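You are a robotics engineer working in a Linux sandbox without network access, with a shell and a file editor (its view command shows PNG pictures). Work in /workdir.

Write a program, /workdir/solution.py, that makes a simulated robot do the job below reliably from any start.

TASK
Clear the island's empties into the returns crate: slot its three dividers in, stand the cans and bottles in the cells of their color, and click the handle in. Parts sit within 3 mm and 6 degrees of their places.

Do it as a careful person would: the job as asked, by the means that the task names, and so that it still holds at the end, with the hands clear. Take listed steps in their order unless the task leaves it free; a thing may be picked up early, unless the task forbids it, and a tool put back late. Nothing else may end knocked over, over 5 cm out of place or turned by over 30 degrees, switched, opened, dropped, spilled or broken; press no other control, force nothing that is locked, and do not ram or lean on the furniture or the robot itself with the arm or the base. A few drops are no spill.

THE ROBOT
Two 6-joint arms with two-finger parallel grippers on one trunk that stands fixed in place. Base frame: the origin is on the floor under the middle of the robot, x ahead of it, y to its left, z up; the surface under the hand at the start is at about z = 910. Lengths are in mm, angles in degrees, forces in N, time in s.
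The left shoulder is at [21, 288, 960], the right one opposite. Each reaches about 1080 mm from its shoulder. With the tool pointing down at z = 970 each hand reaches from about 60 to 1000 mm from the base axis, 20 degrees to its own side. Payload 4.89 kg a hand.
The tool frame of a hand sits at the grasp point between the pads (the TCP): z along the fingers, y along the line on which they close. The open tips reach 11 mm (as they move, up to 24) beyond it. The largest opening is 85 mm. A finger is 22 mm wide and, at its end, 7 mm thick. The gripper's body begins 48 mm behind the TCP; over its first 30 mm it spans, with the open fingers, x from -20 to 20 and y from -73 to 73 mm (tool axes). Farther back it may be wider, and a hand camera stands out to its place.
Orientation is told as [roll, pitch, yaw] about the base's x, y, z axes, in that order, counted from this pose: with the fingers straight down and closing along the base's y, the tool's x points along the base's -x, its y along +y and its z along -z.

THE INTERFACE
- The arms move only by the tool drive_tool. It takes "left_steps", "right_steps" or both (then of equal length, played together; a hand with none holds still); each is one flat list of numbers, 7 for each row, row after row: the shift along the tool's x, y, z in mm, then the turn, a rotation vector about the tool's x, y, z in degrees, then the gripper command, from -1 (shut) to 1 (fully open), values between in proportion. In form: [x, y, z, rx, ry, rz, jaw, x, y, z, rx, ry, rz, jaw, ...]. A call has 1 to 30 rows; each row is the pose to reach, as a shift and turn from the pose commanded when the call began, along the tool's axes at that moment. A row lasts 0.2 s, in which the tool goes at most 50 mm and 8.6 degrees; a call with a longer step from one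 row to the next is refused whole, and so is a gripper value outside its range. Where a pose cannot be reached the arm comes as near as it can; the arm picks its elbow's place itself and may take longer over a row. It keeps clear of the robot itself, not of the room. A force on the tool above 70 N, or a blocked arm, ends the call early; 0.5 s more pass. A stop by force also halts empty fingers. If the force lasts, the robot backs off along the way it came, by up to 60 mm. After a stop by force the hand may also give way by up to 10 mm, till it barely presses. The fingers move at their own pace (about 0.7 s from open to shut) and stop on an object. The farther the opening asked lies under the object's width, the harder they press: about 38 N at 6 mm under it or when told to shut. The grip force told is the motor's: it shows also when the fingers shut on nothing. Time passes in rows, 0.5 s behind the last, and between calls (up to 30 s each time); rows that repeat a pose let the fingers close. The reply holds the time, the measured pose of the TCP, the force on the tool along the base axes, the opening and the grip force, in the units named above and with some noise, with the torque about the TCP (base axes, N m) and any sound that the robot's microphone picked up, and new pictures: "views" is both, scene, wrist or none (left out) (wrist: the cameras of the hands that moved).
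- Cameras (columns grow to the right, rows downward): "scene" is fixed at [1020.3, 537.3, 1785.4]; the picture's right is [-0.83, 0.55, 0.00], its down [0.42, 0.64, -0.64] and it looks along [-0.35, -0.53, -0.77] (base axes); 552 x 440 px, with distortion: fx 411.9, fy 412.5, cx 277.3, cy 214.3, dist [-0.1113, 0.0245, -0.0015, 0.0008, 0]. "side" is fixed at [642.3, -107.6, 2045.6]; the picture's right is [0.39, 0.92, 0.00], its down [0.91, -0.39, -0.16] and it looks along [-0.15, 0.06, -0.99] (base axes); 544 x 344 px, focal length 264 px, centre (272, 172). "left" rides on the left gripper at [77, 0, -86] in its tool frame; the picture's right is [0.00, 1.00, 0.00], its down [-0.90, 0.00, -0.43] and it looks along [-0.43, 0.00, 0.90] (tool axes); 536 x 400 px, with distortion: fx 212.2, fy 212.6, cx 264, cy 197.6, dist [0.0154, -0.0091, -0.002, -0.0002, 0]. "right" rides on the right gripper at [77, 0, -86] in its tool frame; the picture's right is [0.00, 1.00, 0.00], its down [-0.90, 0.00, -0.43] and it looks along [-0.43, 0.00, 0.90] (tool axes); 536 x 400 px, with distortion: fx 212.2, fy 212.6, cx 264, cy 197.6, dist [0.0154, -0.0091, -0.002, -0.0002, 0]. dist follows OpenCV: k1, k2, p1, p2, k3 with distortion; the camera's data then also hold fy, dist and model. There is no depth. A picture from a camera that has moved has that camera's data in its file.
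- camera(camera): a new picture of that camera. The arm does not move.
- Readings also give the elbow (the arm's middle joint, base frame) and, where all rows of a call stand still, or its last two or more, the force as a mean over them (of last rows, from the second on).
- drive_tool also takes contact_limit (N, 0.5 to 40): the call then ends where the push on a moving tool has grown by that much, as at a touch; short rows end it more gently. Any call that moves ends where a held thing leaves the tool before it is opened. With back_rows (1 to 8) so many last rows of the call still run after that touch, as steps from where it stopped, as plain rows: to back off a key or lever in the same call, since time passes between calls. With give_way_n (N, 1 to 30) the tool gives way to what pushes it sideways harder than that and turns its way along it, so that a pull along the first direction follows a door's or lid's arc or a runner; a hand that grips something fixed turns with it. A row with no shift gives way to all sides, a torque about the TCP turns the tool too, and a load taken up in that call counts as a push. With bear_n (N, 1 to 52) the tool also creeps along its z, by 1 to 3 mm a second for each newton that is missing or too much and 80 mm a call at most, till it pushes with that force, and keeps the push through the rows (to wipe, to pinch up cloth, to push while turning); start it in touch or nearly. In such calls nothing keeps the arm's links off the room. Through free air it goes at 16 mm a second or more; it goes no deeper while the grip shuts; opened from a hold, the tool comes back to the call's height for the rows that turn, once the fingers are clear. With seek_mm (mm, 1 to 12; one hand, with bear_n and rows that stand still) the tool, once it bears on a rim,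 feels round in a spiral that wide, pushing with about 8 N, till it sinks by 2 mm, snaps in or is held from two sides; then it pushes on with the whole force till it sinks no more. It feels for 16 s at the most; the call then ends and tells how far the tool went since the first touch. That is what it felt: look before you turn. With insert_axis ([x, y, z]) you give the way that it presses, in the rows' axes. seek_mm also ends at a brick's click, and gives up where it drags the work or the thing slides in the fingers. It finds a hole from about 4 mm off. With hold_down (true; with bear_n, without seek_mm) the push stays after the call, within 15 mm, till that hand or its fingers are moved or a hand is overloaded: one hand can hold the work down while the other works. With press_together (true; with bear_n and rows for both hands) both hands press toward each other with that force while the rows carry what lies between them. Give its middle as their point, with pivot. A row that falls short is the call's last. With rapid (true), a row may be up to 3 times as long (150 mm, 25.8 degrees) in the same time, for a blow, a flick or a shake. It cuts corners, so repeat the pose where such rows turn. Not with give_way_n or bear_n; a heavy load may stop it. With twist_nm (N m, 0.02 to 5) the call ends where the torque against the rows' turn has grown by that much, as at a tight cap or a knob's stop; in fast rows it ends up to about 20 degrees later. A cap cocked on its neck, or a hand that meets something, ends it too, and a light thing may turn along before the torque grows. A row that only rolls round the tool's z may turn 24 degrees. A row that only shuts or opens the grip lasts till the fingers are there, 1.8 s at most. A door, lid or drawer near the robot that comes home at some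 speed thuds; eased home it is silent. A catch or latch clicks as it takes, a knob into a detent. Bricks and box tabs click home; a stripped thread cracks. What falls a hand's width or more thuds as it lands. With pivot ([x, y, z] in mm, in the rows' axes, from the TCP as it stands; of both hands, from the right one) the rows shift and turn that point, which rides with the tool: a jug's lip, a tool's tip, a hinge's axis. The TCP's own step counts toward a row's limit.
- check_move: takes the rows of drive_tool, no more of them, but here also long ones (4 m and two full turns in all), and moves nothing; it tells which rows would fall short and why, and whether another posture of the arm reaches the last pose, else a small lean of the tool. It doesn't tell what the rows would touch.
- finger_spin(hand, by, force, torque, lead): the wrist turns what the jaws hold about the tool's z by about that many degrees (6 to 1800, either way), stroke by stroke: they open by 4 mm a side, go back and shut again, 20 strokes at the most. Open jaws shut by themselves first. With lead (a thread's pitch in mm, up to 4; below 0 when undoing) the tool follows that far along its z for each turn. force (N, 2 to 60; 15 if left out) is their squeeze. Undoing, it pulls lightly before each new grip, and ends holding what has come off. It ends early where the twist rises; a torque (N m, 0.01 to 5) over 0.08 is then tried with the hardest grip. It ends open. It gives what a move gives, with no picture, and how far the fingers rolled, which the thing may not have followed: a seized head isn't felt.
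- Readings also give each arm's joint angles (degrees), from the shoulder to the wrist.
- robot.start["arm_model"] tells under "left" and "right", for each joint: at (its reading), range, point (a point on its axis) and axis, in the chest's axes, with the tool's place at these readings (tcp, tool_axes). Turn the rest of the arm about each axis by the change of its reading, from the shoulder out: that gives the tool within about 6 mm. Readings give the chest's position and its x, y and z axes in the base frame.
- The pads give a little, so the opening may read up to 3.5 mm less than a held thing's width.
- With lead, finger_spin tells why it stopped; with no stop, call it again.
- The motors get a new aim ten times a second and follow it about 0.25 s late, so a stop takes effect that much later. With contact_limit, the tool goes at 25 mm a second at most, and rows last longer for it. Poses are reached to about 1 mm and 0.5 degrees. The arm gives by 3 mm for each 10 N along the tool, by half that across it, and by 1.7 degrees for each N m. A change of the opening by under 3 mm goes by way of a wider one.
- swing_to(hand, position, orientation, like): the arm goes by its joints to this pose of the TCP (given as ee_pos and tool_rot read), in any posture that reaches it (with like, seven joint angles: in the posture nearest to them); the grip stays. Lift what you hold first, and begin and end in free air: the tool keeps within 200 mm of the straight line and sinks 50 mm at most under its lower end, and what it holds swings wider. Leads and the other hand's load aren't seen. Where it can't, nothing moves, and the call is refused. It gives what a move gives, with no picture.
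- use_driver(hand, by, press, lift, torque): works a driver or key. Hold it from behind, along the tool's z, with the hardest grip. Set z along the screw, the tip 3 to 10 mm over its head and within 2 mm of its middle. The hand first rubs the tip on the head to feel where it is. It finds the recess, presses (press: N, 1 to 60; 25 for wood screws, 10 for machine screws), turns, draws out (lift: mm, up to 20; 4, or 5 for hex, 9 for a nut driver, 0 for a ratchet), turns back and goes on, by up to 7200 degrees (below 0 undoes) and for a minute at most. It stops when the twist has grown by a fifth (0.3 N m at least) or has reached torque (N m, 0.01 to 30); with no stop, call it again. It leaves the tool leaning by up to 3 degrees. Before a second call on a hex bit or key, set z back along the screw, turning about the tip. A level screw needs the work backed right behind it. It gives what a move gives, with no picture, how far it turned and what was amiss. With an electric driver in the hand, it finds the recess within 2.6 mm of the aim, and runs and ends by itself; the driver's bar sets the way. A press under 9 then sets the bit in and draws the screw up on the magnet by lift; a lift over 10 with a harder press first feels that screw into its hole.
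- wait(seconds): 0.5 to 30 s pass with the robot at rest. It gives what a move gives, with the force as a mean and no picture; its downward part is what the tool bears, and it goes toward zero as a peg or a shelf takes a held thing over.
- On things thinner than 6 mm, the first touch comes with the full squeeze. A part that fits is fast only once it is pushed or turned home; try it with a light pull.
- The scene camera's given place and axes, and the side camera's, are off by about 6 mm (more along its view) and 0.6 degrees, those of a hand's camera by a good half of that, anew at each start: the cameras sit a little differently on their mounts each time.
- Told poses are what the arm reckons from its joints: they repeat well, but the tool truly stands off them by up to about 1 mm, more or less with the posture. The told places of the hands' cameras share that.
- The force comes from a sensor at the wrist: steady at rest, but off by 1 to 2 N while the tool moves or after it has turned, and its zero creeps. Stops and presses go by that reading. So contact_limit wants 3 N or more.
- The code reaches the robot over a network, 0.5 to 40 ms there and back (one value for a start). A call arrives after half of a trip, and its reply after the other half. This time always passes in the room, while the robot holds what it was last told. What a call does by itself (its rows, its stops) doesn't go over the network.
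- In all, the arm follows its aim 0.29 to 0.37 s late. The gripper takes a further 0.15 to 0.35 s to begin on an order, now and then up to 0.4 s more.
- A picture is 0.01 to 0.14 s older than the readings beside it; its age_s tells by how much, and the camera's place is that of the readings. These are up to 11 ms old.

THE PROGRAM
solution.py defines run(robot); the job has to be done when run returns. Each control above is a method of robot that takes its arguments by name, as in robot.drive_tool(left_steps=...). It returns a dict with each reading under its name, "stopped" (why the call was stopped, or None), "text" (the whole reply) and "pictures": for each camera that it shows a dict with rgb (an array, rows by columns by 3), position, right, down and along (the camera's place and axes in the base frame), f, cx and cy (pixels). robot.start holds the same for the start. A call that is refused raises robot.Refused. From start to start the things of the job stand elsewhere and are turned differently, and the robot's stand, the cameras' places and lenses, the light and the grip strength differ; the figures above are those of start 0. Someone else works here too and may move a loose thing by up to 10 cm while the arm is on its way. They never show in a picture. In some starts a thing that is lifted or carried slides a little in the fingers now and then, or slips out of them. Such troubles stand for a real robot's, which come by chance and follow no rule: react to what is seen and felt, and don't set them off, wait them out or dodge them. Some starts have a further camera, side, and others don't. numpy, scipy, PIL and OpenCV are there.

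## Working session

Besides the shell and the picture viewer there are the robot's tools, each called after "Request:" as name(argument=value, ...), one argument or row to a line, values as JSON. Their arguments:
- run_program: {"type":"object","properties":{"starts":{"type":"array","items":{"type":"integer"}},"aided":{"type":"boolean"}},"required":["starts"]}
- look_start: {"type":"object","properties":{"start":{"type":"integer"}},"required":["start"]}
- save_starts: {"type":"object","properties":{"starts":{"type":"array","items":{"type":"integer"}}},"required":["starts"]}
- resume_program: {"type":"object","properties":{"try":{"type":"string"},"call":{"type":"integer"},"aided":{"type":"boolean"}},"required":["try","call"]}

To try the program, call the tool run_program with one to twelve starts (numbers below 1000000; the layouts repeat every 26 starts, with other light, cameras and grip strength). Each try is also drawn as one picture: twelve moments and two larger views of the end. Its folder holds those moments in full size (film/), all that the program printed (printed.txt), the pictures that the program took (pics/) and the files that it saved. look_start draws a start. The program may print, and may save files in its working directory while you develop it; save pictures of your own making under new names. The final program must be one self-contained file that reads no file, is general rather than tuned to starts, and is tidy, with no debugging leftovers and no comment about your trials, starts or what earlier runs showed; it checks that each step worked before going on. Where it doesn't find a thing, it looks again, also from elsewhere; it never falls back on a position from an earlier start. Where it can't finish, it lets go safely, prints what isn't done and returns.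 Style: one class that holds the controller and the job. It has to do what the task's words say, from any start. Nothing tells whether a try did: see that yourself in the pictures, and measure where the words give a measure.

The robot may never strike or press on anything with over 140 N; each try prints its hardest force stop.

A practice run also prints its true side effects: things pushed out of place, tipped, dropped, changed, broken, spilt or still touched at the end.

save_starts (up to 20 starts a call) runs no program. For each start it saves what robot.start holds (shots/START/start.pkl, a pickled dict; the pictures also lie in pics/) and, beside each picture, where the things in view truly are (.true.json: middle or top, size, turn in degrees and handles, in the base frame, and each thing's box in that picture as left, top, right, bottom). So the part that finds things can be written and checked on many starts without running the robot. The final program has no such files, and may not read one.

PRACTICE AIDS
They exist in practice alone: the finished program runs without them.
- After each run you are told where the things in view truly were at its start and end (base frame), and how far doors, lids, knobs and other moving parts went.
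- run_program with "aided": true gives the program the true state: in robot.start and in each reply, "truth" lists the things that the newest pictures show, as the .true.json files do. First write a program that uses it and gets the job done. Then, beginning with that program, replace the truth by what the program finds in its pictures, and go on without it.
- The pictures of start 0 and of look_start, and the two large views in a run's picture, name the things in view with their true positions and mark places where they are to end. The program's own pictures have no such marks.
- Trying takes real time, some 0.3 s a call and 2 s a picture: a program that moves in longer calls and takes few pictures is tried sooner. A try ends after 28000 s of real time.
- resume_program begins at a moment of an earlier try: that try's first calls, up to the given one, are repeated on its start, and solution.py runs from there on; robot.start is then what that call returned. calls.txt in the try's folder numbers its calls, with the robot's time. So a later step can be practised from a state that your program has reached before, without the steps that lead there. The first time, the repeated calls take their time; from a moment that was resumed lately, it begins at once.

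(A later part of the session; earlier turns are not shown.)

```bash
cd /workdir && cat src/d_look.py
```

```text
# ----------------------------------------------------------------- finding things by colour

CELL = 5.0
GRID = np.stack(np.meshgrid(np.arange(100, 1300, CELL), np.arange(-700, 1100, CELL), TABLE,
                            indexing="ij"), -1)[:, :, 0]
LEVELS = (8, 35, 65, 95, 125, 155, 190, 230, 270, 310)
RESTS = (("long", (0, 46, 39)), ("short", (0, 11, 39)), ("short", (0, -24, 39)),
         ("handle", (0, -57, 17)))       # where the slotted block can hold what
RACK = SOLIDS["block"] + [box(place, SOLIDS[kind][0].half) for kind, place in RESTS[:3]]


def probes(weight, stuff, levels, places):
    """Where round a thing a stuff has to show (or, with a negative weight, must not)."""
    pairs = list(product(levels, places))
    return [(weight / len(pairs), STUFFS.index(stuff), LEVELS.index(z), place[:2]) for z, place in pairs]


CORE, AROUND = lathe((15, 0))[::9], lathe((50, 0))[::4]
BAR = list(product(range(-125, 126, 25), [0]))
BESIDE = [*product(range(-120, 121, 60), (-22, 22)), *product((-160, -145, 145, 160), [0])]
PATTERNS = {
    "crate": [probe for colour, x in zip(STUFFS, COLUMN.values()) for s in (-1, 1)
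              for probe in probes(1 / 6, colour, [8], CORE + (x, s * PITCH / 2, 0))],
    "block": probes(0.5, "wood", (35, 65), product((-60, 0, 60), (46, 11, -24)))
    + probes(0.3, "wood", (35, 65), product((-105, -90, 90, 105), [46]))
    + probes(0.2, "wood", [8], product((-65, 0, 65), (-58, 58)))
    + probes(-0.4, "wood", (35, 65), product((-100, 100), (-40, -24, 0)))
    + probes(-0.4, "wood", [65], product((-100, -50, 0, 50, 100), (-50, 70))),
    "bottle": probes(1, "clear", LEVELS[1:6], CORE) + probes(-0.7, "clear", (125, 155), AROUND),
    "handle": probes(0.5, "brown", [8], BAR) + probes(-0.6, "top", [8], BAR)
    + probes(-0.5, "brown", [8], BESIDE) + probes(0.5, "top", [8], BESIDE),
    **{colour: probes(0.8, colour, (35, 65), CORE) + probes(-0.5, colour, [65], AROUND)
       + probes(-1, "top", (8, 65, 95, 125), 1.5 * CORE)
       for colour in ("red", "green")},
}


def scan(views, things, levels=LEVELS, measure=stuffs):
    """For each stuff, level and place, the share of the views that show that stuff there.

    A view doesn't count where it shows the robot, one of the things, or the room beyond the island.
    """
    total, count = 0.0, 0.2
    for view in views:
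        known = [apply(t.pose, skin(s)) for t in things if t.kind in SKIN for s in t.solids]
        counts = view.free * blot(view, known)
        for island in (t for t in things if t.kind == "island"):
            top = island.solids[0].half * np.mgrid[0.03:1.98:30j, 0.01:2:90j, 0:1].reshape(3, -1).T
            counts *= 1 - blot(view, [apply(island.pose, top)])
        counts = cv2.erode(counts, np.ones((5, 5)))
        pixels = project(view, GRID + np.multiply.outer(levels, UP)[:, None, None])
        total += sample(measure(view) * counts[..., None], pixels)
        count += sample(counts, pixels)
    return Record(shares=np.moveaxis(total, -1, 0) / count, count=count)


def find_island(views):
    """The island, by the near and the right edge of its top."""
    top = scan(views, [], [0]).shares[STUFFS.index("top"), 0] > 0.5
    ahead, left = ((share > 0.6 * share.max()).argmax() for share in (top.mean(1), top.mean(0)))
    return make_thing("island", pose(GRID[ahead, left] - (CELL, CELL, 0)))


def likely_poses(kind, found, count):
    """The poses at which the colours of a scan are most like those of such a thing."""
    headings = [0] if kind in ROUND else range(0, 180 if kind == "handle" else 360, 4)
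    scores = np.zeros((len(headings), *GRID.shape[:2]), np.float32)
    for score, heading in zip(scores, headings):
        for weight, stuff, level, place in PATTERNS[kind]:
            cells = np.round(yawed(heading)[:2, :2] @ place / CELL).astype(int)
            score += weight * np.roll(found.shares[stuff, level], -cells, (0, 1))
    best, poses = scores.max(0), []
    while len(poses) < count and best.max() > 0.12:
        i, j = np.unravel_index(best.argmax(), best.shape)
        poses.append(yawed(headings[scores[:, i, j].argmax()], GRID[i, j] + FOOT[kind] * UP))
        best[norm(GRID - GRID[i, j]) < 50] = 0
    return poses


def upright_poses(kind, found, things, count):
    """Where such a thing may stand: by the colours of a scan, and in the slotted block."""
    rests = [block.pose @ pose(place) @ pose((x, 0, 0)) for block in things if block.kind == "block"
             for held, place in RESTS if held == kind for x in (0, -30, 30)]
    return rests + (likely_poses(kind, found, count) if kind in PATTERNS else [])


def find_clutter(views, things):
    """Whatever stands on the island besides the things.

    Hardly a view shows the island's top through it, and on its surface the views agree in colour.
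    """
    def measure(view):
        tones = tones_of(view).clip(-2.5, 0.2)
        return np.float32(np.dstack([tones, norm(tones) ** 2, stuffs(view)[..., STUFFS.index("top")]]))

    levels = np.arange(15, 316, 15)
    found = scan(views, things, levels, measure)
    *tones, square, top = found.shares * found.count / np.maximum(found.count - 0.2, 0.1)
    filled = ndimage.uniform_filter(np.float32((top < 0.2) & (found.count > 1.5)), (1, 5, 5)) > 0.5
    hull = levels[filled[1:].sum(0)] * filled[1:].any(0)
    discord = (square - np.square(tones).sum(0)) * found.count / np.maximum(found.count - 1.2, 0.5)
    discord = np.moveaxis(ndimage.uniform_filter(discord, (1, 7, 7)), 0, -1) + 9 * (levels > hull[..., None])
    surface = (levels * (discord < 1.3 * discord.min(-1, keepdims=True) + 0.05)).max(-1)
    heights = (hull > 0) * (np.maximum(surface, hull / 2) + 12)
    for level in range(5, 70, 15):
        heights[clearances(GRID + level * UP, 0.0, [t for t in things if t.kind in SKIN]) < 12] = 0
    return make_thing("clutter", pose(GRID[0, 0]), [relief(heights[::2, ::2])])


def best_views(thing, views):
    """The few views that show the most of the thing."""
    def size(view):
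        seen = sample(view.free, project(view, apply(thing.pose, SKIN[thing.kind]))).mean()
        return seen ** 2 * view.focal[0] / max(apart(view.told, thing.pose)[0], 400)

    return sorted(views, key=size, reverse=True)[:4]


def confirm(kind, frames, views, things, count):
    """Of things of this kind near these poses, the best few whose edges really show."""
    tried = [make_thing(kind, frame, RACK if kind == "block" else None) for frame in frames]
    scores = [search(thing, best_views(thing, views), things, PLAY[kind]) for thing in tried]
    found = []
    for k in np.argsort(scores)[::-1]:
        others = [t for t in things + found if t.kind in SKIN and t.kind != "block"]
        if scores[k] > SURE and clearances(tried[k].pose[None, :3, 3], 0.0, others)[0] > 5:
            found.append(make_thing(kind, tried[k].pose))
    return found[:count]


def unexplained(view, things):
    """The view with the edges of these things blanked out."""
    free = view.free.copy()
    for thing in (t for t in things if t.kind in SKIN):
        for pixel in project(view, apply(thing.pose, contour(thing, view, [])[:, 0])):
            cv2.circle(free, pixel.round().astype(int), 1, 0, 2)
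    return Record(**{**vars(view), "free": free})


def filling(kind, frames, shares):
    """For each pose of such a thing, how fully it lies within stuff of its colour."""
    points = SOLIDS[kind][0].half * list(product((-0.8, -0.4, 0.15, 0.4, 0.8), [0], (-0.6, 0, 0.6)))
    places = points @ frames[:, :3, :3].transpose(0, 2, 1) + frames[:, None, :3, 3] - GRID[0, 0]
    x, y, z = places.T
    return ndimage.map_coordinates(shares, (z / 10, x / CELL, y / CELL), order=1).clip(0, 0.7).mean(0) / 0.7


def tossed(kind, shares, random, count):
    """Random poses of a fallen thing where there is stuff of its colour, many of them level."""
    odds = shares.max(0).ravel().astype(float).clip(0, 0.7) ** 4 + 1e-9
    frames = np.tile(np.eye(4), (count, 1, 1))
    angles = random.normal(0, (22, 10, 0), (count, 3)) * random.uniform(-1, 1.4, (count, 1)).clip(0)
    angles[:, 0] += random.choice((0, 90) if kind in SLIM else (90,), count)
    angles[:, 2] = random.uniform(0, 360, count)
    frames[:, :3, :3] = Rotation.from_euler("xyz", angles, degrees=True).as_matrix()
    frames[:, :3, 3] = random.choice(GRID.reshape(-1, 3), count, p=odds / odds.sum())
    frames[:, 2, 3] += np.abs(frames[:, 2, :3]) @ SOLIDS[kind][0].half
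    frames[:, 2, 3] += random.normal(0, 25, count).clip(0)
    return frames[np.argsort(filling(kind, frames, shares))[-count // 8:]]


def possible(kind, frames, things):
    """Those of the poses in which such a thing doesn't cut through one of the things."""
    core = np.maximum(SOLIDS[kind][0].half - 4, 0) * (1, 0, 1)
    for ends in combinations(np.unique(core * CORNERS, axis=0), 2):
        frames = frames[~hidden(*((frames @ [*end, 1])[:, :3] for end in ends), things, -1.5)]
    return frames


def distinct_best(frames, scores, count):
    """The best poses, but only one of those that are much alike."""
    order = np.argsort(-scores)
    marks = np.c_[frames[order, :2, 3] // 16, np.abs(frames[order, 0, 0]) // 0.25]
    return frames[order[np.sort(np.unique(marks, axis=0, return_index=True)[1])[:count]]]


def levelled(kind, frame):
    """The nearest pose in which such a thing lies level, on the island's top if that is close."""
    roll, _, yaw = Rotation.from_matrix(frame[:3, :3]).as_euler("xyz", degrees=True)
    level = yawed(yaw, frame[:3, 3]) @ pose(turn=(roll - wrap(roll, 90), 0, 0))
    drop = level[2, 3] - TABLE - np.abs(level[2, :3]) @ SKIN[kind].max(0)
    return shifted(level, -drop * UP * (drop < 7))


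def fit_loosely(kind, frame, views, things):
    """A thing of this kind, fitted freely from this pose; it costs least if it fits well and level."""
    thing = make_thing(kind, frame)
    thing.views, thing.fallen = best_views(thing, views), True
    agreement = refine(thing, thing.views, things, FALLEN_PLAY, reaches=(5, 4, 3, 2, 1.5))
    score = (edge_scores(thing, thing.views, things, thing.pose[None])[0] + agreement) / 2
    thing.cost = 0.04 * ramp(apart(thing.pose, levelled(kind, thing.pose))[1], 2, 8) - score
    return thing


def fit_fallen(guess, views, things):
    """The best fit to a thing that may lie anyhow, from many starts round a guess; None if it is poor."""
    random, kind = np.random.default_rng(0), guess.kind
    spread = (3, 3, 12, 3, 3, 0) if kind in ROUND else (20, 5, 5, 50 if kind == "handle" else 20, 1, 1)
    best, bare = guess, [unexplained(view, things) for view in views]
    for scale, shown in ((1, bare), (1, bare), (0.3, views)):
        frames = [best.pose @ pose(nudge[:3], nudge[3:]) @ pose(turn=(flip, 0, 0))
                  for nudge, flip in zip(scale * random.normal(0, spread, (16, 6)), cycle((0, 180)))]
        frames += [best.pose] + [levelled(kind, frame) for frame in frames]
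        best = best_of(fit_loosely(kind, frame, shown, things) for frame in frames)
    if kind == "handle":
        best.pose = best.pose @ pose(turn=(180 * (lean_of(best.pose) > 90), 0, 0))
        search(best, views, things, (60, 0, 0, 0, 0, 0))
    return best if edge_scores(best, bare, things, best.pose[None])[0] > 1.3 * SURE else None


def breadth(kind, frames, view):
    """How much a view can tell about such a thing in these poses: little if it shows it edge on."""
    sights = unit(frames[:, :3, 3] - eye_of(view)[:3, 3])
    return ramp(np.abs((sights * frames[:, :3, 1]).sum(1)), 0, 0.5) if kind in DIVIDERS else 1.0


def evolve(kind, frames, views, shares, things):
    """A few poses of such a thing, bred from these, that best agree with edges and colours."""
    random = np.random.default_rng(0)
    for blur, count in ((4, 300), (3, 150), (3, 80), (2, 40), (2, 20), (1, 10), (1, 4)):
        frames, scores = possible(kind, frames, things), []
        for part in (frames[k:k + 3000] for k in range(0, len(frames), 3000)):
            model = make_thing(kind, part[0])
            edges = edge_scores(model, views, [], part, blur, partial(breadth, kind, part))
            scores.extend(edges * filling(kind, part, shares) ** 2)
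        best = distinct_best(frames, np.array(scores), count)
        nudges = random.normal(0, blur * np.array([1.5, 1, 1, 1.5, 0.7, 0.7]), (7000 // count, 6))
        frames = np.concatenate([best] + [best @ pose(nudge[:3], nudge[3:]) for nudge in nudges])
    return best


def fallen_guesses(kind, views, crate, things):
    """Things of this kind, lying anyhow, where the views hint at one; the likeliest first.

    The crate is full of lookalike edges, so the places in it only compete with one another.
    """
    stuff = {"long": "wood", "short": "wood", "handle": "brown", "bottle": "clear"}.get(kind, kind)
    standing = [t for t in things if t.kind in ("island", *ROUND)]
    shares = scan(views, standing, np.arange(0, 121, 10)).shares[STUFFS.index(stuff)]
    pool = np.concatenate([tossed(kind, shares, np.random.default_rng(k), 100000) for k in range(10)])
    inside, bare = over_crate(pool[:, :3, 3], things), [unexplained(view, things) for view in views]
    groups = [evolve(kind, frames, bare, shares, things) for frames in (pool[inside], pool[~inside])]
    groups.append([goal.pose for goal in open_goals(kind, crate.pose, things)])
    groups.append(upright_poses(kind, scan(views, things), things, 3))
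    guesses = [best_of(fit_loosely(kind, frame, bare, things) for frame in group) for group in groups]
    return [guess for guess in cheapest(guesses) if guess.cost < -0.6 * SURE]


def fit_mount(views, crate, things):
    """Fits a hand camera's mount, and the crate, to its views; tells whether the best ones all agree."""
    camera, fits = views[0].camera, []
    for x, y in product((0, -6, 6), repeat=2):
        camera.mount, fit = pose((x, y, 0)), make_thing("crate", crate.pose)
        search(fit, best_views(fit, views), without(things, crate), PLAY["crate"])
        refine(fit, views, without(things, crate), PLAY["crate"], [camera], (8, 6, 4, 3, 2, 1.5))
        scores = [edge_scores(fit, [view], without(things, crate), fit.pose[None])[0]
                  for view in best_views(fit, views)]
        fits.append(Record(cost=-min(scores), pose=fit.pose, mount=camera.mount))
    best = best_of(fits)
    crate.pose, camera.mount = best.pose, best.mount
    return best.cost < -1.3 * SURE


def align(view, crate, things):
    """Corrects the place of a fixed camera by where it shows the crate."""
    shown = make_thing("crate", crate.pose)
    if search(shown, [view], without(things, crate), (24, 24, 0, 0, 0, 2)) > SURE:
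        view.camera.mount = inverse(view.told) @ crate.pose @ inverse(shown.pose) @ eye_of(view)
```

```bash
cd /workdir && sed -n 1,290p src/e_job.py
```

```text
# ---------------------------------------------------------------------------------- the job

STAGES = (("long",), ("short",), ("green", "red", "bottle"), ("handle",))
NAMES = {"long": "long divider", "short": "short divider", "green": "green can", "red": "red can",
         "bottle": "bottle", "handle": "handle", "crate": "crate"}
SURVEYS = (                              # the left tool's places and forward leans, for two rounds
    (((600, 170, 1320), 22), ((470, 320, 1370), 10)),
    (((450, 200, 1330), 16), ((660, 330, 1340), 16)))
MOST_TRIES = 24                          # looks and carries for the things of one kind
UNSEEN = (make_thing("island", pose((150, -1500, TABLE))),     # kept clear of till it is mapped
          make_thing("clutter", pose((900, 0, TABLE)), [box((0, 0, 0), (560, 900, POST + 8))]))


class CratePacker:
    """Controls the robot and does the job. A step that goes wrong raises RuntimeError."""

    def __init__(self, robot):
        self.robot, self.readings = robot, robot.start
        self.aim = {hand: self.tool(hand) for hand in HANDS}
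        self.opening = dict.fromkeys(HANDS, OPEN)
        self.cameras = {name: Record(name=name, mount=np.eye(4), white=None)
                        for name in robot.start["pictures"]}
        self.things, self.crate, self.hold = list(UNSEEN), None, None
        self.surveys, self.tries = cycle(SURVEYS), Counter()

    # ---- moving

    def tool(self, hand):
        frame = pose(self.readings[hand + "_ee_pos"])
        angles = self.readings[hand + "_tool_rot"]
        frame[:3, :3] = Rotation.from_euler("xyz", angles, degrees=True).as_matrix()
        return frame @ DOWN

    def gap(self, hand):
        return float(np.clip(self.readings[hand + "_finger_gap"], 0, OPEN))

    def drive(self, hand, poses, **options):
        """Drives the tool through the poses; tells why it stopped early, if it did."""
        while poses:
            poses = line(self.aim[hand], poses[0], 45, 8) + poses[1:]
            part, poses, rows = poses[:30], poses[30:], []
            for step in inverse(self.aim[hand]) @ np.array(part):
                rows += [*step[:3, 3], *turn_of(step), 2 * self.opening[hand] / OPEN - 1]
            steps = {hand + "_steps": [float(number) for number in rows]}
            self.readings = self.robot.drive_tool(**steps, **options)
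            self.aim[hand] = self.tool(hand) if self.readings["stopped"] else part[-1]
            if self.hold and self.hold.hand == hand:
                self.hold.thing.pose = self.tool(hand) @ self.hold.pose
            if self.readings["stopped"]:
                return self.readings["stopped"]
        return None

    def settle(self, hand, goal):
        """Brings the tool, which is at rest in free air, exactly to a pose close by."""
        self.aim[hand] = self.tool(hand)
        self.drive(hand, line(self.aim[hand], goal, 8, 3) + [goal] * 2)

    def feel_to(self, hand, goal, limit=7.0):
        """Goes straight toward the goal until a touch; tells how far from the goal it ended."""
        self.drive(hand, line(self.aim[hand], goal, 4, 2) + [goal], contact_limit=limit)
        return sum(apart(self.tool(hand), goal))

    def route(self, hand, goal):
        things, load, other = self.things, None, OTHER[hand]
        other_arm = robot_spheres(other, self.tool(other), self.gap(other))
        if self.hold:
            held, things = self.hold.thing, without(things, self.hold.thing)
            if self.hold.hand == hand:
                load = load_spheres(held.kind, self.hold.pose)
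            else:
                other_arm = np.concatenate([other_arm, load_spheres(held.kind, held.pose)])
        return find_route(hand, self.tool(hand), goal, self.gap(hand), things, load, other_arm)

    def move(self, hand, goal, route=None):
        """Takes the tool to the goal, clear of everything."""
        route = route or self.route(hand, goal)
        if not route:
            raise RuntimeError(f"the {hand} hand has no free way")
        stopped = self.drive(hand, route + [goal] * 2)
        if not stopped and sum(apart(self.tool(hand), goal)) > 8:
            stopped = self.drive(hand, [goal] * 5)
        if stopped or sum(apart(self.tool(hand), goal)) > 8:
            self.aim[hand] = self.tool(hand)
            raise RuntimeError(f"the {hand} hand didn't arrive: {stopped or 'it fell short'}")

    def go_to_first(self, choices):
        """Of choices (hand, tool pose, option), takes the first with a free way; gives its option."""
        for hand, goal, option in choices:
            self.park(OTHER[hand])
            route = self.route(hand, goal)
            if route:
                self.move(hand, goal, route)
                return option
        raise RuntimeError("no hand has a free way")

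    def park(self, hand):
        if sum(apart(self.tool(hand), PARK[hand])) > 10:
            self.move(hand, PARK[hand])

    def set_jaws(self, hand, opening):
        if opening != self.opening[hand]:
            self.opening[hand] = opening
            self.drive(hand, [self.aim[hand]])

    # ---- looking

    def snap(self, camera):
        if camera in HANDS:
            self.drive(camera, [self.aim[camera]], views="wrist")
            reply = self.readings
        else:
            reply = self.robot.camera(camera=camera)
        tools, gaps = ({hand: read(hand) for hand in HANDS} for read in (self.tool, self.gap))
        return make_view(self.cameras[camera], reply["pictures"][camera], tools, gaps)

    def look_at(self, thing, hands, distance, lean, taken=()):
        """A close picture of the thing, from another side than the views already taken."""
        options = [o for hand in hands for o in view_options(hand, thing, self.things, distance, lean)]
        for option in options:
            way, turn = apart(self.tool(option.hand), option.tool)
            option.cost += way / 300 + turn / 90
            for way, turn in (apart(view.tool @ pose(EYE), option.tool @ pose(EYE)) for view in taken):
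                option.cost += max(0, 200 - way) / 20 + max(0, 90 - turn) / 6
        hand = self.go_to_first((o.hand, o.tool, o) for o in cheapest(options)[:5]).hand
        self.set_jaws(hand, OPEN)
        return self.snap(hand)

    def look_round(self, thing, hands, distance, lean, count):
        """Close pictures of the thing from several sides."""
        taken = []
        for _ in range(count):
            taken.append(self.look_at(thing, hands, distance, lean, taken))
        return taken

    def overview(self, hands=HANDS):
        """Pictures of the whole island, from the fixed cameras and these hands."""
        for hand in HANDS:
            self.park(hand)
        views = [self.snap(camera) for camera in self.cameras if camera not in HANDS]
        survey = next(self.surveys)
        for hand in hands:
            self.set_jaws(hand, OPEN)
            views.append(self.snap(hand))
            for (x, y, z), lean in survey:
                goal = pose((x, y * SIDE[hand], z), (0, -lean, 0)) @ DOWN
                if route := self.route(hand, goal):
                    self.move(hand, goal, route)
                    views.append(self.snap(hand))
            self.park(hand)
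        return views

    def calibrate(self, hand, views):
        """Learns how the hand's camera sits, from the crate in these and new views; gives the new."""
        own, taken = [view for view in views if view.camera.name == hand], []
        for lean in (20, 35):
            taken += self.look_round(self.crate, [hand], 330, lean, 4)
            if fit_mount(own + taken[-4:], self.crate, without(self.things, *UNSEEN)):
                return taken
            own = []
            self.locate_crate(taken)
        raise RuntimeError(f"the {hand} camera's pictures of the crate don't agree")

    def discover(self):
        """Finds the island and the crate, calibrates the cameras on it and finds the other things."""
        for _ in range(3):
            views = self.overview()
            for camera in self.cameras.values():
                camera.white = island_colour([view for view in views if view.camera is camera])
            known = [find_island(views)]
            for frame in likely_poses("crate", scan(views, known), 1):
                for view in best_views(make_thing("crate", frame), views):
                    known += confirm("crate", [frame], [view], known, 2 - len(known))
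            if len(known) == 2:
                break
        else:
            raise RuntimeError("the crate isn't to be seen")
        self.crate = known[1]
        self.things = [*known, find_clutter(views, known), UNSEEN[1]]
        for hand in HANDS:
            views += self.calibrate(hand, views)
        for view in views:
            if view.tool is None:
                align(view, self.crate, known)
        self.things = known
        self.take_stock(views, ("block", *DIVIDERS, *CANS), ("bottle", "handle"))
        if any(map(self.missing, ROUND + SLIM)):
            self.look_again()

    def of_kind(self, *kinds):
        return [thing for kind in kinds for thing in self.things if thing.kind == kind]

    def missing(self, kind):
        return (1 if kind == "block" else len(seats(kind))) - len(self.of_kind(kind))

    def take_stock(self, views, *rounds):
        """Finds the missing things of each round's kinds, if upright, and maps what else is about."""
        self.things = without(self.things, *self.of_kind("clutter"))
        for kinds in rounds:
            found = scan(views, self.things)
            for kind in filter(self.missing, kinds):
                frames = upright_poses(kind, found, self.things, self.missing(kind) + 3)
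                self.things += confirm(kind, frames, views, self.things, self.missing(kind))
        self.things.append(find_clutter(views, self.things))

    def hunt(self, kind, views):
        """Finds a lost thing however it lies, by close looks where the views hint at it; gives these."""
        known, taken = without(self.things, *self.of_kind("clutter")), []
        for guess in fallen_guesses(kind, views, self.crate, known):
            taken += self.look_round(guess, HANDS, 250, 30, 3)
            if thing := fit_fallen(guess, taken[-3:], known):
                self.things.append(thing)
                break
        return taken

    def look_again(self, stuck=()):
        """Surveys the island anew, and more closely round the things of the kinds that are stuck."""
        views = self.overview()
        self.locate_crate(views)
        for thing in self.waiting(("block", *SLIM, *ROUND)):
            shown, thing.views = best_views(thing, views), []
            lost = thing.fallen or track(thing, shown, self.things, PLAY[thing.kind]) < SURE
            if lost and thing.kind != "block":
                self.things = without(self.things, thing)
        self.take_stock(views, ("block", *CANS), ("bottle",))
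        close = [view for kind in SLIM + ROUND if self.missing(kind) for view in self.hunt(kind, views)]
        for thing in self.waiting(stuck):
            close += self.look_round(thing, HANDS, 330, 40, 3)
        if close:
            self.take_stock(views + close)

    def locate_crate(self, views):
        """Measures the crate, and seeks it nearby if it isn't where it was."""
        if not self.check_crate(best_views(self.crate, views)):
            frames = [shifted(self.crate.pose, (x, y, 0))
                      for x, y in product(range(-100, 101, 25), repeat=2)]
            crates = confirm("crate", frames, views, [], 1)
            if not crates:
                raise RuntimeError("the crate isn't to be seen")
            self.move_crate(crates[0].pose)

    def move_crate(self, frame):
        """Notes a new pose of the crate and of what is seated in it."""
        self.crate.pose = frame
        for thing in self.things:
            if thing.seat is not None:
                thing.pose = frame @ seats(thing.kind)[thing.seat]

    def check_crate(self, views):
        """Measures the crate; tells whether the views show it."""
        before = self.crate.pose
        seen = track(self.crate, views, self.things, (10, 10, 0, 0, 0, 3)) > 0.75 * SURE
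        self.move_crate(self.crate.pose if seen else before)
        return seen

    def measure(self, thing, view):
        """Measures the thing in this and the camera's earlier views; tells whether it is there."""
        before, views = thing.pose, [v for v in thing.views if v.camera is view.camera] + [view]
        search(thing, views, self.things, FALLEN_PLAY if thing.fallen else PLAY[thing.kind])
        seen = edge_scores(thing, [view], self.things, thing.pose[None])[0] > SURE
        thing.pose, thing.views = (thing.pose, views) if seen else (before, [])
        return seen

    def inspect(self, thing, hand):
        if not self.measure(thing, self.look_at(thing, [hand], 250, 25)):
            raise RuntimeError(f"the {NAMES[thing.kind]} isn't where it was")

    # ---- handling

    def holds(self, hand, kind, width):
        if kind in CANS:
            return self.readings[hand + "_finger_force"] > 2
        return abs(self.gap(hand) - width) < 1.2 + width / 25

    def close_on(self, hand, kind, width):
        """Shuts the jaws on a thing, on a can gently as it dents; tells whether they hold it."""
        for opening in (width + 3, width - 0.2, width - 3.3) if kind in CANS else (0.0,):
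            self.set_jaws(hand, opening)
        return self.holds(hand, kind, width)

    def withdraw(self, hand, opening, back=APPROACH):
        """Opens the jaws so far and draws the hand back."""
        self.set_jaws(hand, min(opening, OPEN))
        self.drive(hand, line(self.aim[hand], self.aim[hand] @ back, 10))

    def release(self):
        hold, self.hold = self.hold, None
        self.withdraw(hold.hand, hold.grip.width + 12)
```

```bash
cd /workdir && sed -n 291,560p src/e_job.py; cat exp5.py exp6.py
```

```text
    def seize(self, hand, thing, grip, target):
        """Feels the hand from just behind the target to it, and grips the thing there."""
        self.settle(hand, target @ APPROACH)
        if self.feel_to(hand, target) > 3 or not self.close_on(hand, thing.kind, grip.width):
            self.withdraw(hand, grip.opening, inverse(self.aim[hand]) @ target @ APPROACH)
            raise RuntimeError(f"the fingers missed the {NAMES[thing.kind]}")
        self.hold = Record(hand=hand, thing=thing, grip=grip, pose=inverse(grip.pose),
                           home=self.aim[hand] @ inverse(grip.pose))
        thing.views = []

    def take(self, plan):
        """Grips the plan's thing where it is, after a last look at it."""
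        hand, thing, grasp = plan.hand, plan.thing, plan.pick.turn @ plan.grip.pose
        self.park(OTHER[hand])
        self.set_jaws(hand, plan.grip.opening)
        self.move(hand, thing.pose @ grasp @ APPROACH)
        if not self.measure(thing, self.snap(hand)):
            raise RuntimeError(f"the {NAMES[thing.kind]} isn't where it was")
        self.seize(hand, thing, plan.grip, thing.pose @ grasp)

    def still_holds(self):
        return self.holds(self.hold.hand, self.hold.thing.kind, self.hold.grip.width)

    def check_hold(self):
        if not self.still_holds():
            raise RuntimeError(f"the {NAMES[self.hold.thing.kind]} has slipped out")

    def gauge(self):
        """Shows the held thing to the other hand's camera, to learn how it has slid in the fingers."""
        hand, thing, views = self.hold.hand, self.hold.thing, []
        self.check_hold()
        shown, lookouts = showing(hand, self.hold.pose)
        self.go_to_first([(hand, shown, None)])
        self.set_jaws(OTHER[hand], OPEN)
        for goal in lookouts:
            self.move(OTHER[hand], goal)
            views.append(self.snap(OTHER[hand]))
        slid = make_thing(thing.kind, thing.pose)
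        if search(slid, views, [], self.hold.grip.play) > 0.75 * SURE:
            thing.pose, self.hold.pose = slid.pose, inverse(self.tool(hand)) @ slid.pose

    def hand_over(self, onward):
        """Passes the held thing to the other hand, which takes it with one of the onward grips."""
        self.gauge()
        hold, taker = self.hold, OTHER[self.hold.hand]
        meeting = plan_meeting(hold.hand, hold.pose, onward, without(self.things, hold.thing))
        if not meeting:
            raise RuntimeError(f"the {NAMES[hold.thing.kind]} can't be passed on")
        self.go_to_first([(hold.hand, meeting.tool, None)])
        target = hold.thing.pose @ meeting.turn @ meeting.grip.pose
        self.set_jaws(taker, meeting.grip.opening)
        self.move(taker, target @ FAR_BACK)
        self.seize(taker, hold.thing, meeting.grip, target)
        self.withdraw(hold.hand, hold.grip.opening, FAR_BACK)

    def line_up(self, goal):
        """Brings the held thing over its goal, by sight; gives the thing's poses on the way in."""
        hand, thing, surveyed = self.hold.hand, self.hold.thing, False
        ways = SET_DOWN if goal.seat is None else entries(thing.kind)
        grip = Record(pose=inverse(self.hold.pose), width=self.hold.grip.width)
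        for _ in range(4):
            options = place_options(hand, thing.kind, grip, goal, ways, without(self.things, thing))
            for option in options:
                option.cost += min(sum(apart(self.tool(hand), option.tools[0])) / 4, 8)
            place = self.go_to_first((hand, o.tools[0], o) for o in cheapest(options)[:4])
            self.check_hold()
            if goal.seat is not None:
                if not self.check_crate([self.snap(hand)]) and not surveyed:
                    self.locate_crate(self.overview([OTHER[hand]]))
                    surveyed = True
                goal.pose = self.crate.pose @ seats(thing.kind)[goal.seat]
            way = goal.pose @ place.way
            if sum(apart(self.tool(hand), way[0] @ grip.pose)) < 8:
                return way
        raise RuntimeError(f"the {NAMES[thing.kind]} doesn't come into line")

    def ease_to(self, hand, goal):
        """Feels the held thing on, joggling it where it catches; tells whether it came close."""
        before, left = np.inf, self.feel_to(hand, goal)
        while 12 < left < before - 0.5:
            self.drive(hand, [self.aim[hand] @ pose((0, y, 0)) for y in (1, 2, 2, 0, -2, -2, -1, 0)])
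            before, left = left, self.feel_to(hand, goal)
        return left <= 12

    def put(self, goal):
        """Brings the held thing to its goal, feels it in and lets go."""
        hand, thing = self.hold.hand, self.hold.thing
        clicks = thing.kind == "handle" and goal.seat is not None
        for sidestep in sidesteps(thing.kind):
            tools = list(self.line_up(goal) @ sidestep @ inverse(self.hold.pose))
            self.settle(hand, tools[0])
            passed = list(takewhile(partial(self.ease_to, hand), tools[1:]))
            if len(passed) == len(tools) - 1 and (not clicks or self.click_in(hand)):
                self.release()
                return
            self.drive(hand, chain([self.aim[hand]] + tools[:-1][len(passed)::-1], 8))
            self.gauge()
        raise RuntimeError(f"the {NAMES[thing.kind]} doesn't go in")

    def click_in(self, hand):
        """Presses the handle into its forks; tells whether it then holds against a light pull."""
        self.drive(hand, line(self.aim[hand], shifted(self.aim[hand], -7 * UP), 1.0), contact_limit=16)
        seated, forces = self.tool(hand), []
        for rise in (0.5, 2.5, 0.5):
            self.drive(hand, [shifted(seated, rise * UP)] * 3)
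            forces.append(self.readings[hand + "_ft_force"][2])
        return forces[1] < min(forces[0] - 2.5, -2)

    def check_seated(self, thing, hand, seat):
        """Looks whether the thing sits in its seat, in doubt twice, and if so counts it as done."""
        play, creep = ((8, 8, 0, 0, 0, 0), 2) if thing.kind in ROUND else ((0, 14, 16, 0, 6, 6), 0)
        views = []
        for allowed in (2.3, 2.6 + 0.4 * thing.seatings):
            in_view = thing.kind in ROUND and not views
            views.append(self.snap(hand) if in_view else self.look_at(thing, [hand], 250, 35, views))
            self.check_crate(views)
            thing.pose = home = self.crate.pose @ seats(thing.kind)[seat]
            seen = track(thing, views, self.things, play, creep) > 0.75 * SURE
            if seen and misplacement(thing, home) < allowed:
                thing.seat = seat
                return
        thing.seatings, thing.fallen = thing.seatings + 1, thing.kind in SLIM
        if not seen:
            raise RuntimeError(f"the {NAMES[thing.kind]} doesn't show in its seat")

    def carry(self, plan):
        """Takes the plan's thing to its goal."""
        self.take(plan)
        self.drive(plan.hand, line(self.aim[plan.hand], shifted(self.aim[plan.hand], plan.pick.lift), 8))
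        self.check_hold()
        if plan.onward:
            self.hand_over(plan.onward)
        hand = self.hold.hand
        self.put(plan.goal)
        plan.thing.pose, plan.thing.fallen = plan.goal.pose, False
        if plan.goal.seat is not None:
            self.check_seated(plan.thing, hand, plan.goal.seat)

    def draw(self, drag):
        """Takes the crate by a wall and draws it along its lane."""
        self.take(drag)
        self.hold.pose = inverse(drag.pick.turn @ drag.grip.pose)
        self.drive(drag.hand, chain([self.aim[drag.hand]] + drag.way, 8))
        self.hold = None
        self.withdraw(drag.hand, drag.grip.opening)
        self.inspect(self.crate, drag.hand)

    def let_go(self):
        """Sets down what a hand still holds: where it came from, or else on a free spot."""
        hold = self.hold
        if hold and self.still_holds():
            frames = [hold.home] + [spot.pose @ turn for spot in free_spots(hold.thing, self.things)
                                    for turn in turns_of(hold.thing.kind)]
            goal = self.go_to_first((hold.hand, shifted(tool, LIFT * UP), tool)
                                    for tool in frames @ inverse(hold.pose))
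            self.settle(hold.hand, self.aim[hold.hand])
            self.feel_to(hold.hand, goal)
            self.release()
        elif hold:  # it has fallen, and is somewhere below
            hold.thing.pose[2, 3], hold.thing.fallen = TABLE + FOOT[hold.thing.kind], True
            self.hold = None
            self.set_jaws(hold.hand, hold.grip.opening)

    def recover(self, stuck=()):
        """Empties the hands and takes stock anew, with a second go if that meets trouble too."""
        try:
            self.let_go()
            self.look_again(stuck)
        except RuntimeError as trouble:
            print(f"Looking once more: {trouble}.")
            self.let_go()
            self.look_again()

    def attempt(self, plan):
        """Carries out the plan, or first has a close look at its thing; recovers from trouble."""
        self.tries[plan.thing.kind] += 1
        if self.tries[plan.thing.kind] > MOST_TRIES:
            raise RuntimeError(f"too many tries with the {NAMES[plan.thing.kind]} have failed")
        try:
            if plan.thing is self.crate:
                self.draw(plan)
            elif any(view.camera.name == plan.hand for view in plan.thing.views):
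                self.carry(plan)
            else:
                self.inspect(plan.thing, plan.hand)
        except RuntimeError as trouble:
            print(f"Looking again: {trouble}.")
            self.recover()

    # ---- the steps in their order

    def waiting(self, kinds):
        return [thing for thing in self.of_kind(*kinds) if thing.seat is None]

    def undone(self, kinds):
        return [NAMES[kind] for kind in kinds if self.missing(kind) or self.waiting([kind])]

    def bring_crate_near(self):
        """Draws the crate over the island if it stands too far off to be packed."""
        while drag := plan_drag(self.crate, self.things):
            while hindering := [thing for thing in self.waiting(LOOSE) if hinders(thing, drag)]:
                plan = plan_clearing(drag, hindering, self.things)
                if not plan:
                    return
                self.attempt(plan)
            self.attempt(drag)

    def next_plan(self, waiting):
        """The next carry: straight to a seat, else by way of a free spot, else clearing the way.

        Of two seats the more awkward one is served first, while there is room for a slanted hand.
        """
        for thing in waiting:
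            for goal in open_goals(thing.kind, self.crate.pose, self.things):
                plan = misplacement(thing, goal.pose) < 30 and plan_carry(thing, goal, self.things)
                if plan:
                    return plan
        stuck = []
        for kind in dict.fromkeys(t.kind for t in waiting):
            alike = [t for t in waiting if t.kind == kind]
            choices = [(cheapest(plan_carry(thing, goal, self.things) for thing in alike), goal)
                       for goal in open_goals(kind, self.crate.pose, self.things)]
            plans, goal = max(choices, key=lambda c: c[0][0].cost if c[0] else np.inf)
            if kind in LOOSE and not (plans and plans[0].cost < 36):
                plans = cheapest(plans + [plan_detour(t, t, goal, self.things) for t in alike])
            if kind in SLIM and not plans:
                plans = cheapest(plan_handover(t, goal, self.things) for t in alike)
            if plans:
                return plans[0]
            stuck += [(thing, goal) for thing in alike]
        for (thing, goal), other in product(stuck, self.waiting(LOOSE)):
            if other is not thing and plan_carry(thing, goal, without(self.things, other)):
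                if plan := plan_detour(other, thing, goal, self.things):
                    return plan
        return best_of(plan_making_room(thing, self.things) for thing in waiting)

    def complete(self, kinds):
        """Seats all things of these kinds."""
        for _ in range(3):
            while plan := self.next_plan(self.waiting(kinds)):
                self.attempt(plan)
            if not self.undone(kinds):
                return
            self.recover(("crate", *kinds))
            self.bring_crate_near()
        raise RuntimeError(f"a {self.undone(kinds)[0]} isn't to be found or to be reached")

    def work(self):
        self.discover()
        self.bring_crate_near()
        for kinds in STAGES:
            self.complete(kinds)

    def run(self):
        """Does the job, takes the hands clear and tells what is left undone."""
        for step in (self.work, self.let_go, *(partial(self.park, hand) for hand in HANDS)):
            try:
                step()
            except (RuntimeError, self.robot.Refused) as trouble:
                print(f"Stopped: {trouble}.")
        undone = self.undone(sum(STAGES, ()))
        print(f"Not done: {', '.join(undone)}." if undone else "The crate is packed.")


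def run(robot):
    CratePacker(robot).run()


import pickle,time,traceback
np.set_printoptions(suppress=True,precision=1,linewidth=200)
KIND={'returns crate':'crate','long divider':'long','short divider':'short','handle bar':'handle','empty water bottle':'bottle','soda can':'can','slotted block':'block'}
_mv=make_view
def make_view(camera,picture,tools,gap):
    v=_mv(camera,picture,tools,gap); v.picture=picture; return v
class X(CratePacker):
    pics=[]; tag='survey'; cur=None; truth=[]
    def say(s,*a): print(f"t{s.readings['t']:.0f}",*a)
    def drive(s,h,poses,**k):
        st=super().drive(h,poses,**k); r=s.readings
        if st or r.get('heard') or 'leant' in r['text'] or 'out of reach' in r['text']:
            s.say(f"   {h[0]} {s.tag} EVENT",st and ('touch' if 'as much as was asked' in st else st[:90]),r.get('heard'),'LEANT'*('leant' in r['text']),'REACH'*('out of reach' in r['text']),'err',s.tool(h)[:3,3]-poses[-1][:3,3],'at',s.tool(h)[:3,3],'F',r[h+'_ft_force'],'gap',r[h+'_finger_gap'],r[h+'_finger_force'])
        return st
    def snap(s,c):
        v=super().snap(c); p=dict(v.picture); s.truth=s.readings.get('truth') or []
        p.update(cam=c,truth=s.truth,tag=s.tag,now={k:x for k,x in s.readings.items() if k not in('pictures','truth','text')},mount=v.camera.mount,
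            cur=s.cur and ([i for i,t in enumerate(s.things) if t is s.cur]+[None])[0],hold=s.hold and s.hold.pose,world=[(t.kind,t.pose.copy(),t.seat) for t in s.things])
        s.pics.append(p); v.n=len(s.pics)-1; return v
    def off(s,th):
        C=[t for t in s.truth if KIND.get(t['name'])==('can' if th.kind in CANS else th.kind)]
        if not C: return ''
        t=min(C,key=lambda t:norm(t['centre']-th.pose[:3,3])); c=np.array(t['centre'])
        if th.kind in('crate','block'): c[2]=910
        new=yawed(t['yaw'] if th.kind not in ROUND else yaw_of(th.pose),c)
        d=inverse(th.pose)@new; bad=norm(d[:3,3])>3.2 or abs(t['tilt']-lean_of(th.pose))>2.5
        return f"{th.kind} off {d[:3,3]} {wrap(yaw_of(new)-yaw_of(th.pose),180):.1f} tilt {t['tilt']}/{lean_of(th.pose):.0f}"+' !!!!'*bool(bad)
    def score(s,th,v): return '%.2f #%d'%(edge_scores(th,[v],without(s.things,*UNSEEN),th.pose[None])[0],v.n)
    def calibrate(s,h,V):
        s.tag='cal'; s.cur=s.crate; r=super().calibrate(h,V); m=s.cameras[h].mount; s.say('cal',h,m[:3,3],turn_of(m),s.off(s.crate),[s.score(s.crate,v) for v in r]); return r
    def take_stock(s,V,*a):
        super().take_stock(V,*a); s.say('stock',' '.join('%s(%d,%d)'%(t.kind[:3],*t.pose[:2,3]) for t in s.things))
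        s.pics[-1]['clutter']=np.float16(s.things[-1].solids[0].distances)
    def look_again(s,*a): s.tag='again'; s.say('AGAIN',*a); super().look_again(*a)
    def hunt(s,k,V):
        s.tag='hunt'; n=len(s.things); r=super().hunt(k,V); th=s.things[-1]
        s.say('HUNT',k,len(r),len(s.things)>n and (s.off(th),th.pose[:3,3],[s.score(th,v) for v in th.views])); return r
    def measure(s,th,v):
        b=th.pose; ok=super().measure(th,v); s.say('  ',s.tag,ok,s.score(th,v),'moved %.1f'%apart(b,th.pose)[0],s.off(th)); return ok
    def inspect(s,t,h): s.tag='inspect'; s.cur=t; super().inspect(t,h)
    def take(s,p):
        s.say('TAKE',p.thing.kind,p.hand,'tilt',round(np.degrees(np.arcsin(p.grip.pose[0,2]))),'x %.0f'%p.grip.pose[0,3],'cant',p.grip.cant,'cost %.0f'%p.cost,'seat',hasattr(p,'goal') and p.goal.seat,'cpu %.0f'%time.process_time()); s.tag='near'; s.cur=p.thing; super().take(p); s.tag='hover'
    def close_on(s,h,k,w):
        ok=super().close_on(h,k,w); s.tag='shut'; s.say('   grip',s.gap(h),s.readings[h+'_finger_force'],ok); return ok
    def gauge(s):
        s.tag='gauge'; b=s.hold.pose; super().gauge(); d=inverse(b)@s.hold.pose; s.say('   GAUGE',d[:3,3],turn_of(d),s.off(s.hold.thing),'#%d'%(len(s.pics)-1)); s.tag='hover'
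    def check_crate(s,V):
        b=s.crate.pose; ok=super().check_crate(V); s.say('   crate',ok,s.score(s.crate,V[-1]),'moved %.1f'%apart(b,s.crate.pose)[0],s.off(s.crate),s.off(s.hold.thing) if s.hold else ''); return ok
    def click_in(s,h):
        s.tag='click'; ok=super().click_in(h); s.say('   click',ok,s.readings[h+'_ft_force']); return ok
    def check_seated(s,t,h,g):
        s.tag='done'
        try: super().check_seated(t,h,g)
        finally: s.say('   DONE',t.seat,'mis %.1f'%misplacement(t,s.crate.pose@seats(t.kind)[g]),s.off(t))
def final(x,robot):
    T=robot.camera(camera='scene')['truth']; c=[t for t in T if t['name']=='returns crate'][0]; best=None
    for a in np.arange(-.5,.51,.1):
        F=yawed(c['yaw']+a,(*c['centre'][:2],910)); R=[]
        for t in T:
            k=KIND.get(t['name'])
            if k and k not in('crate','block'): R.append((k[:3],min(norm(apply(F,q[:3,3])-t['centre']) for kk in (CANS if k=='can' else [k]) for q in seats(kk))))
        e=sum(min(r,5)**2 for k,r in R)
        if not best or e<best[0]: best=(e,R)
    print('FINAL',len(best[1]),' '.join('%s%.1f'%r for r in best[1]))
def run(robot):
    x=X(robot)
    try: x.run()
    except Exception as e: print('EXC',traceback.format_exc())
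    finally:
        if x.truth: final(x,robot)
        pickle.dump(x.pics,open('pics.pkl','wb')); print('END t',x.readings['t'],'cpu %.0f'%time.process_time(),'\n'*3000)
# practice only: lets things fall on purpose, to test the recovery
class Y(X):
    def __init__(s,r):
        super().__init__(r); s.rng=np.random.default_rng(int(r.start['pictures']['left']['rgb'].sum())); s.todo=list(DROPS(s.rng)); s.left=None
    def take(s,p):
        super().take(p); s.left=None
        if p.thing.kind in s.todo: s.todo.remove(p.thing.kind); s.left=int(s.rng.integers(4,22))
    def line_up(s,g):
        r=super().line_up(g)
        if s.left is not None: s.drop(s.hold.hand); s.check_hold()
        return r
    def drop(s,h):
        s.left=None; o=s.opening[h]; s.say('DROP',s.hold.thing.kind,s.hold.thing.pose[:3,3]); s.set_jaws(h,min(85,s.hold.grip.width+8)); s.set_jaws(h,o)
    def drive(s,h,P,**k):
        if s.left is not None and s.hold:
            if len(P)>=s.left:
                super().drive(h,P[:s.left],**k); s.drop(h); return 'dropped'
            s.left-=len(P)
        return super().drive(h,P,**k)
X=Y
```

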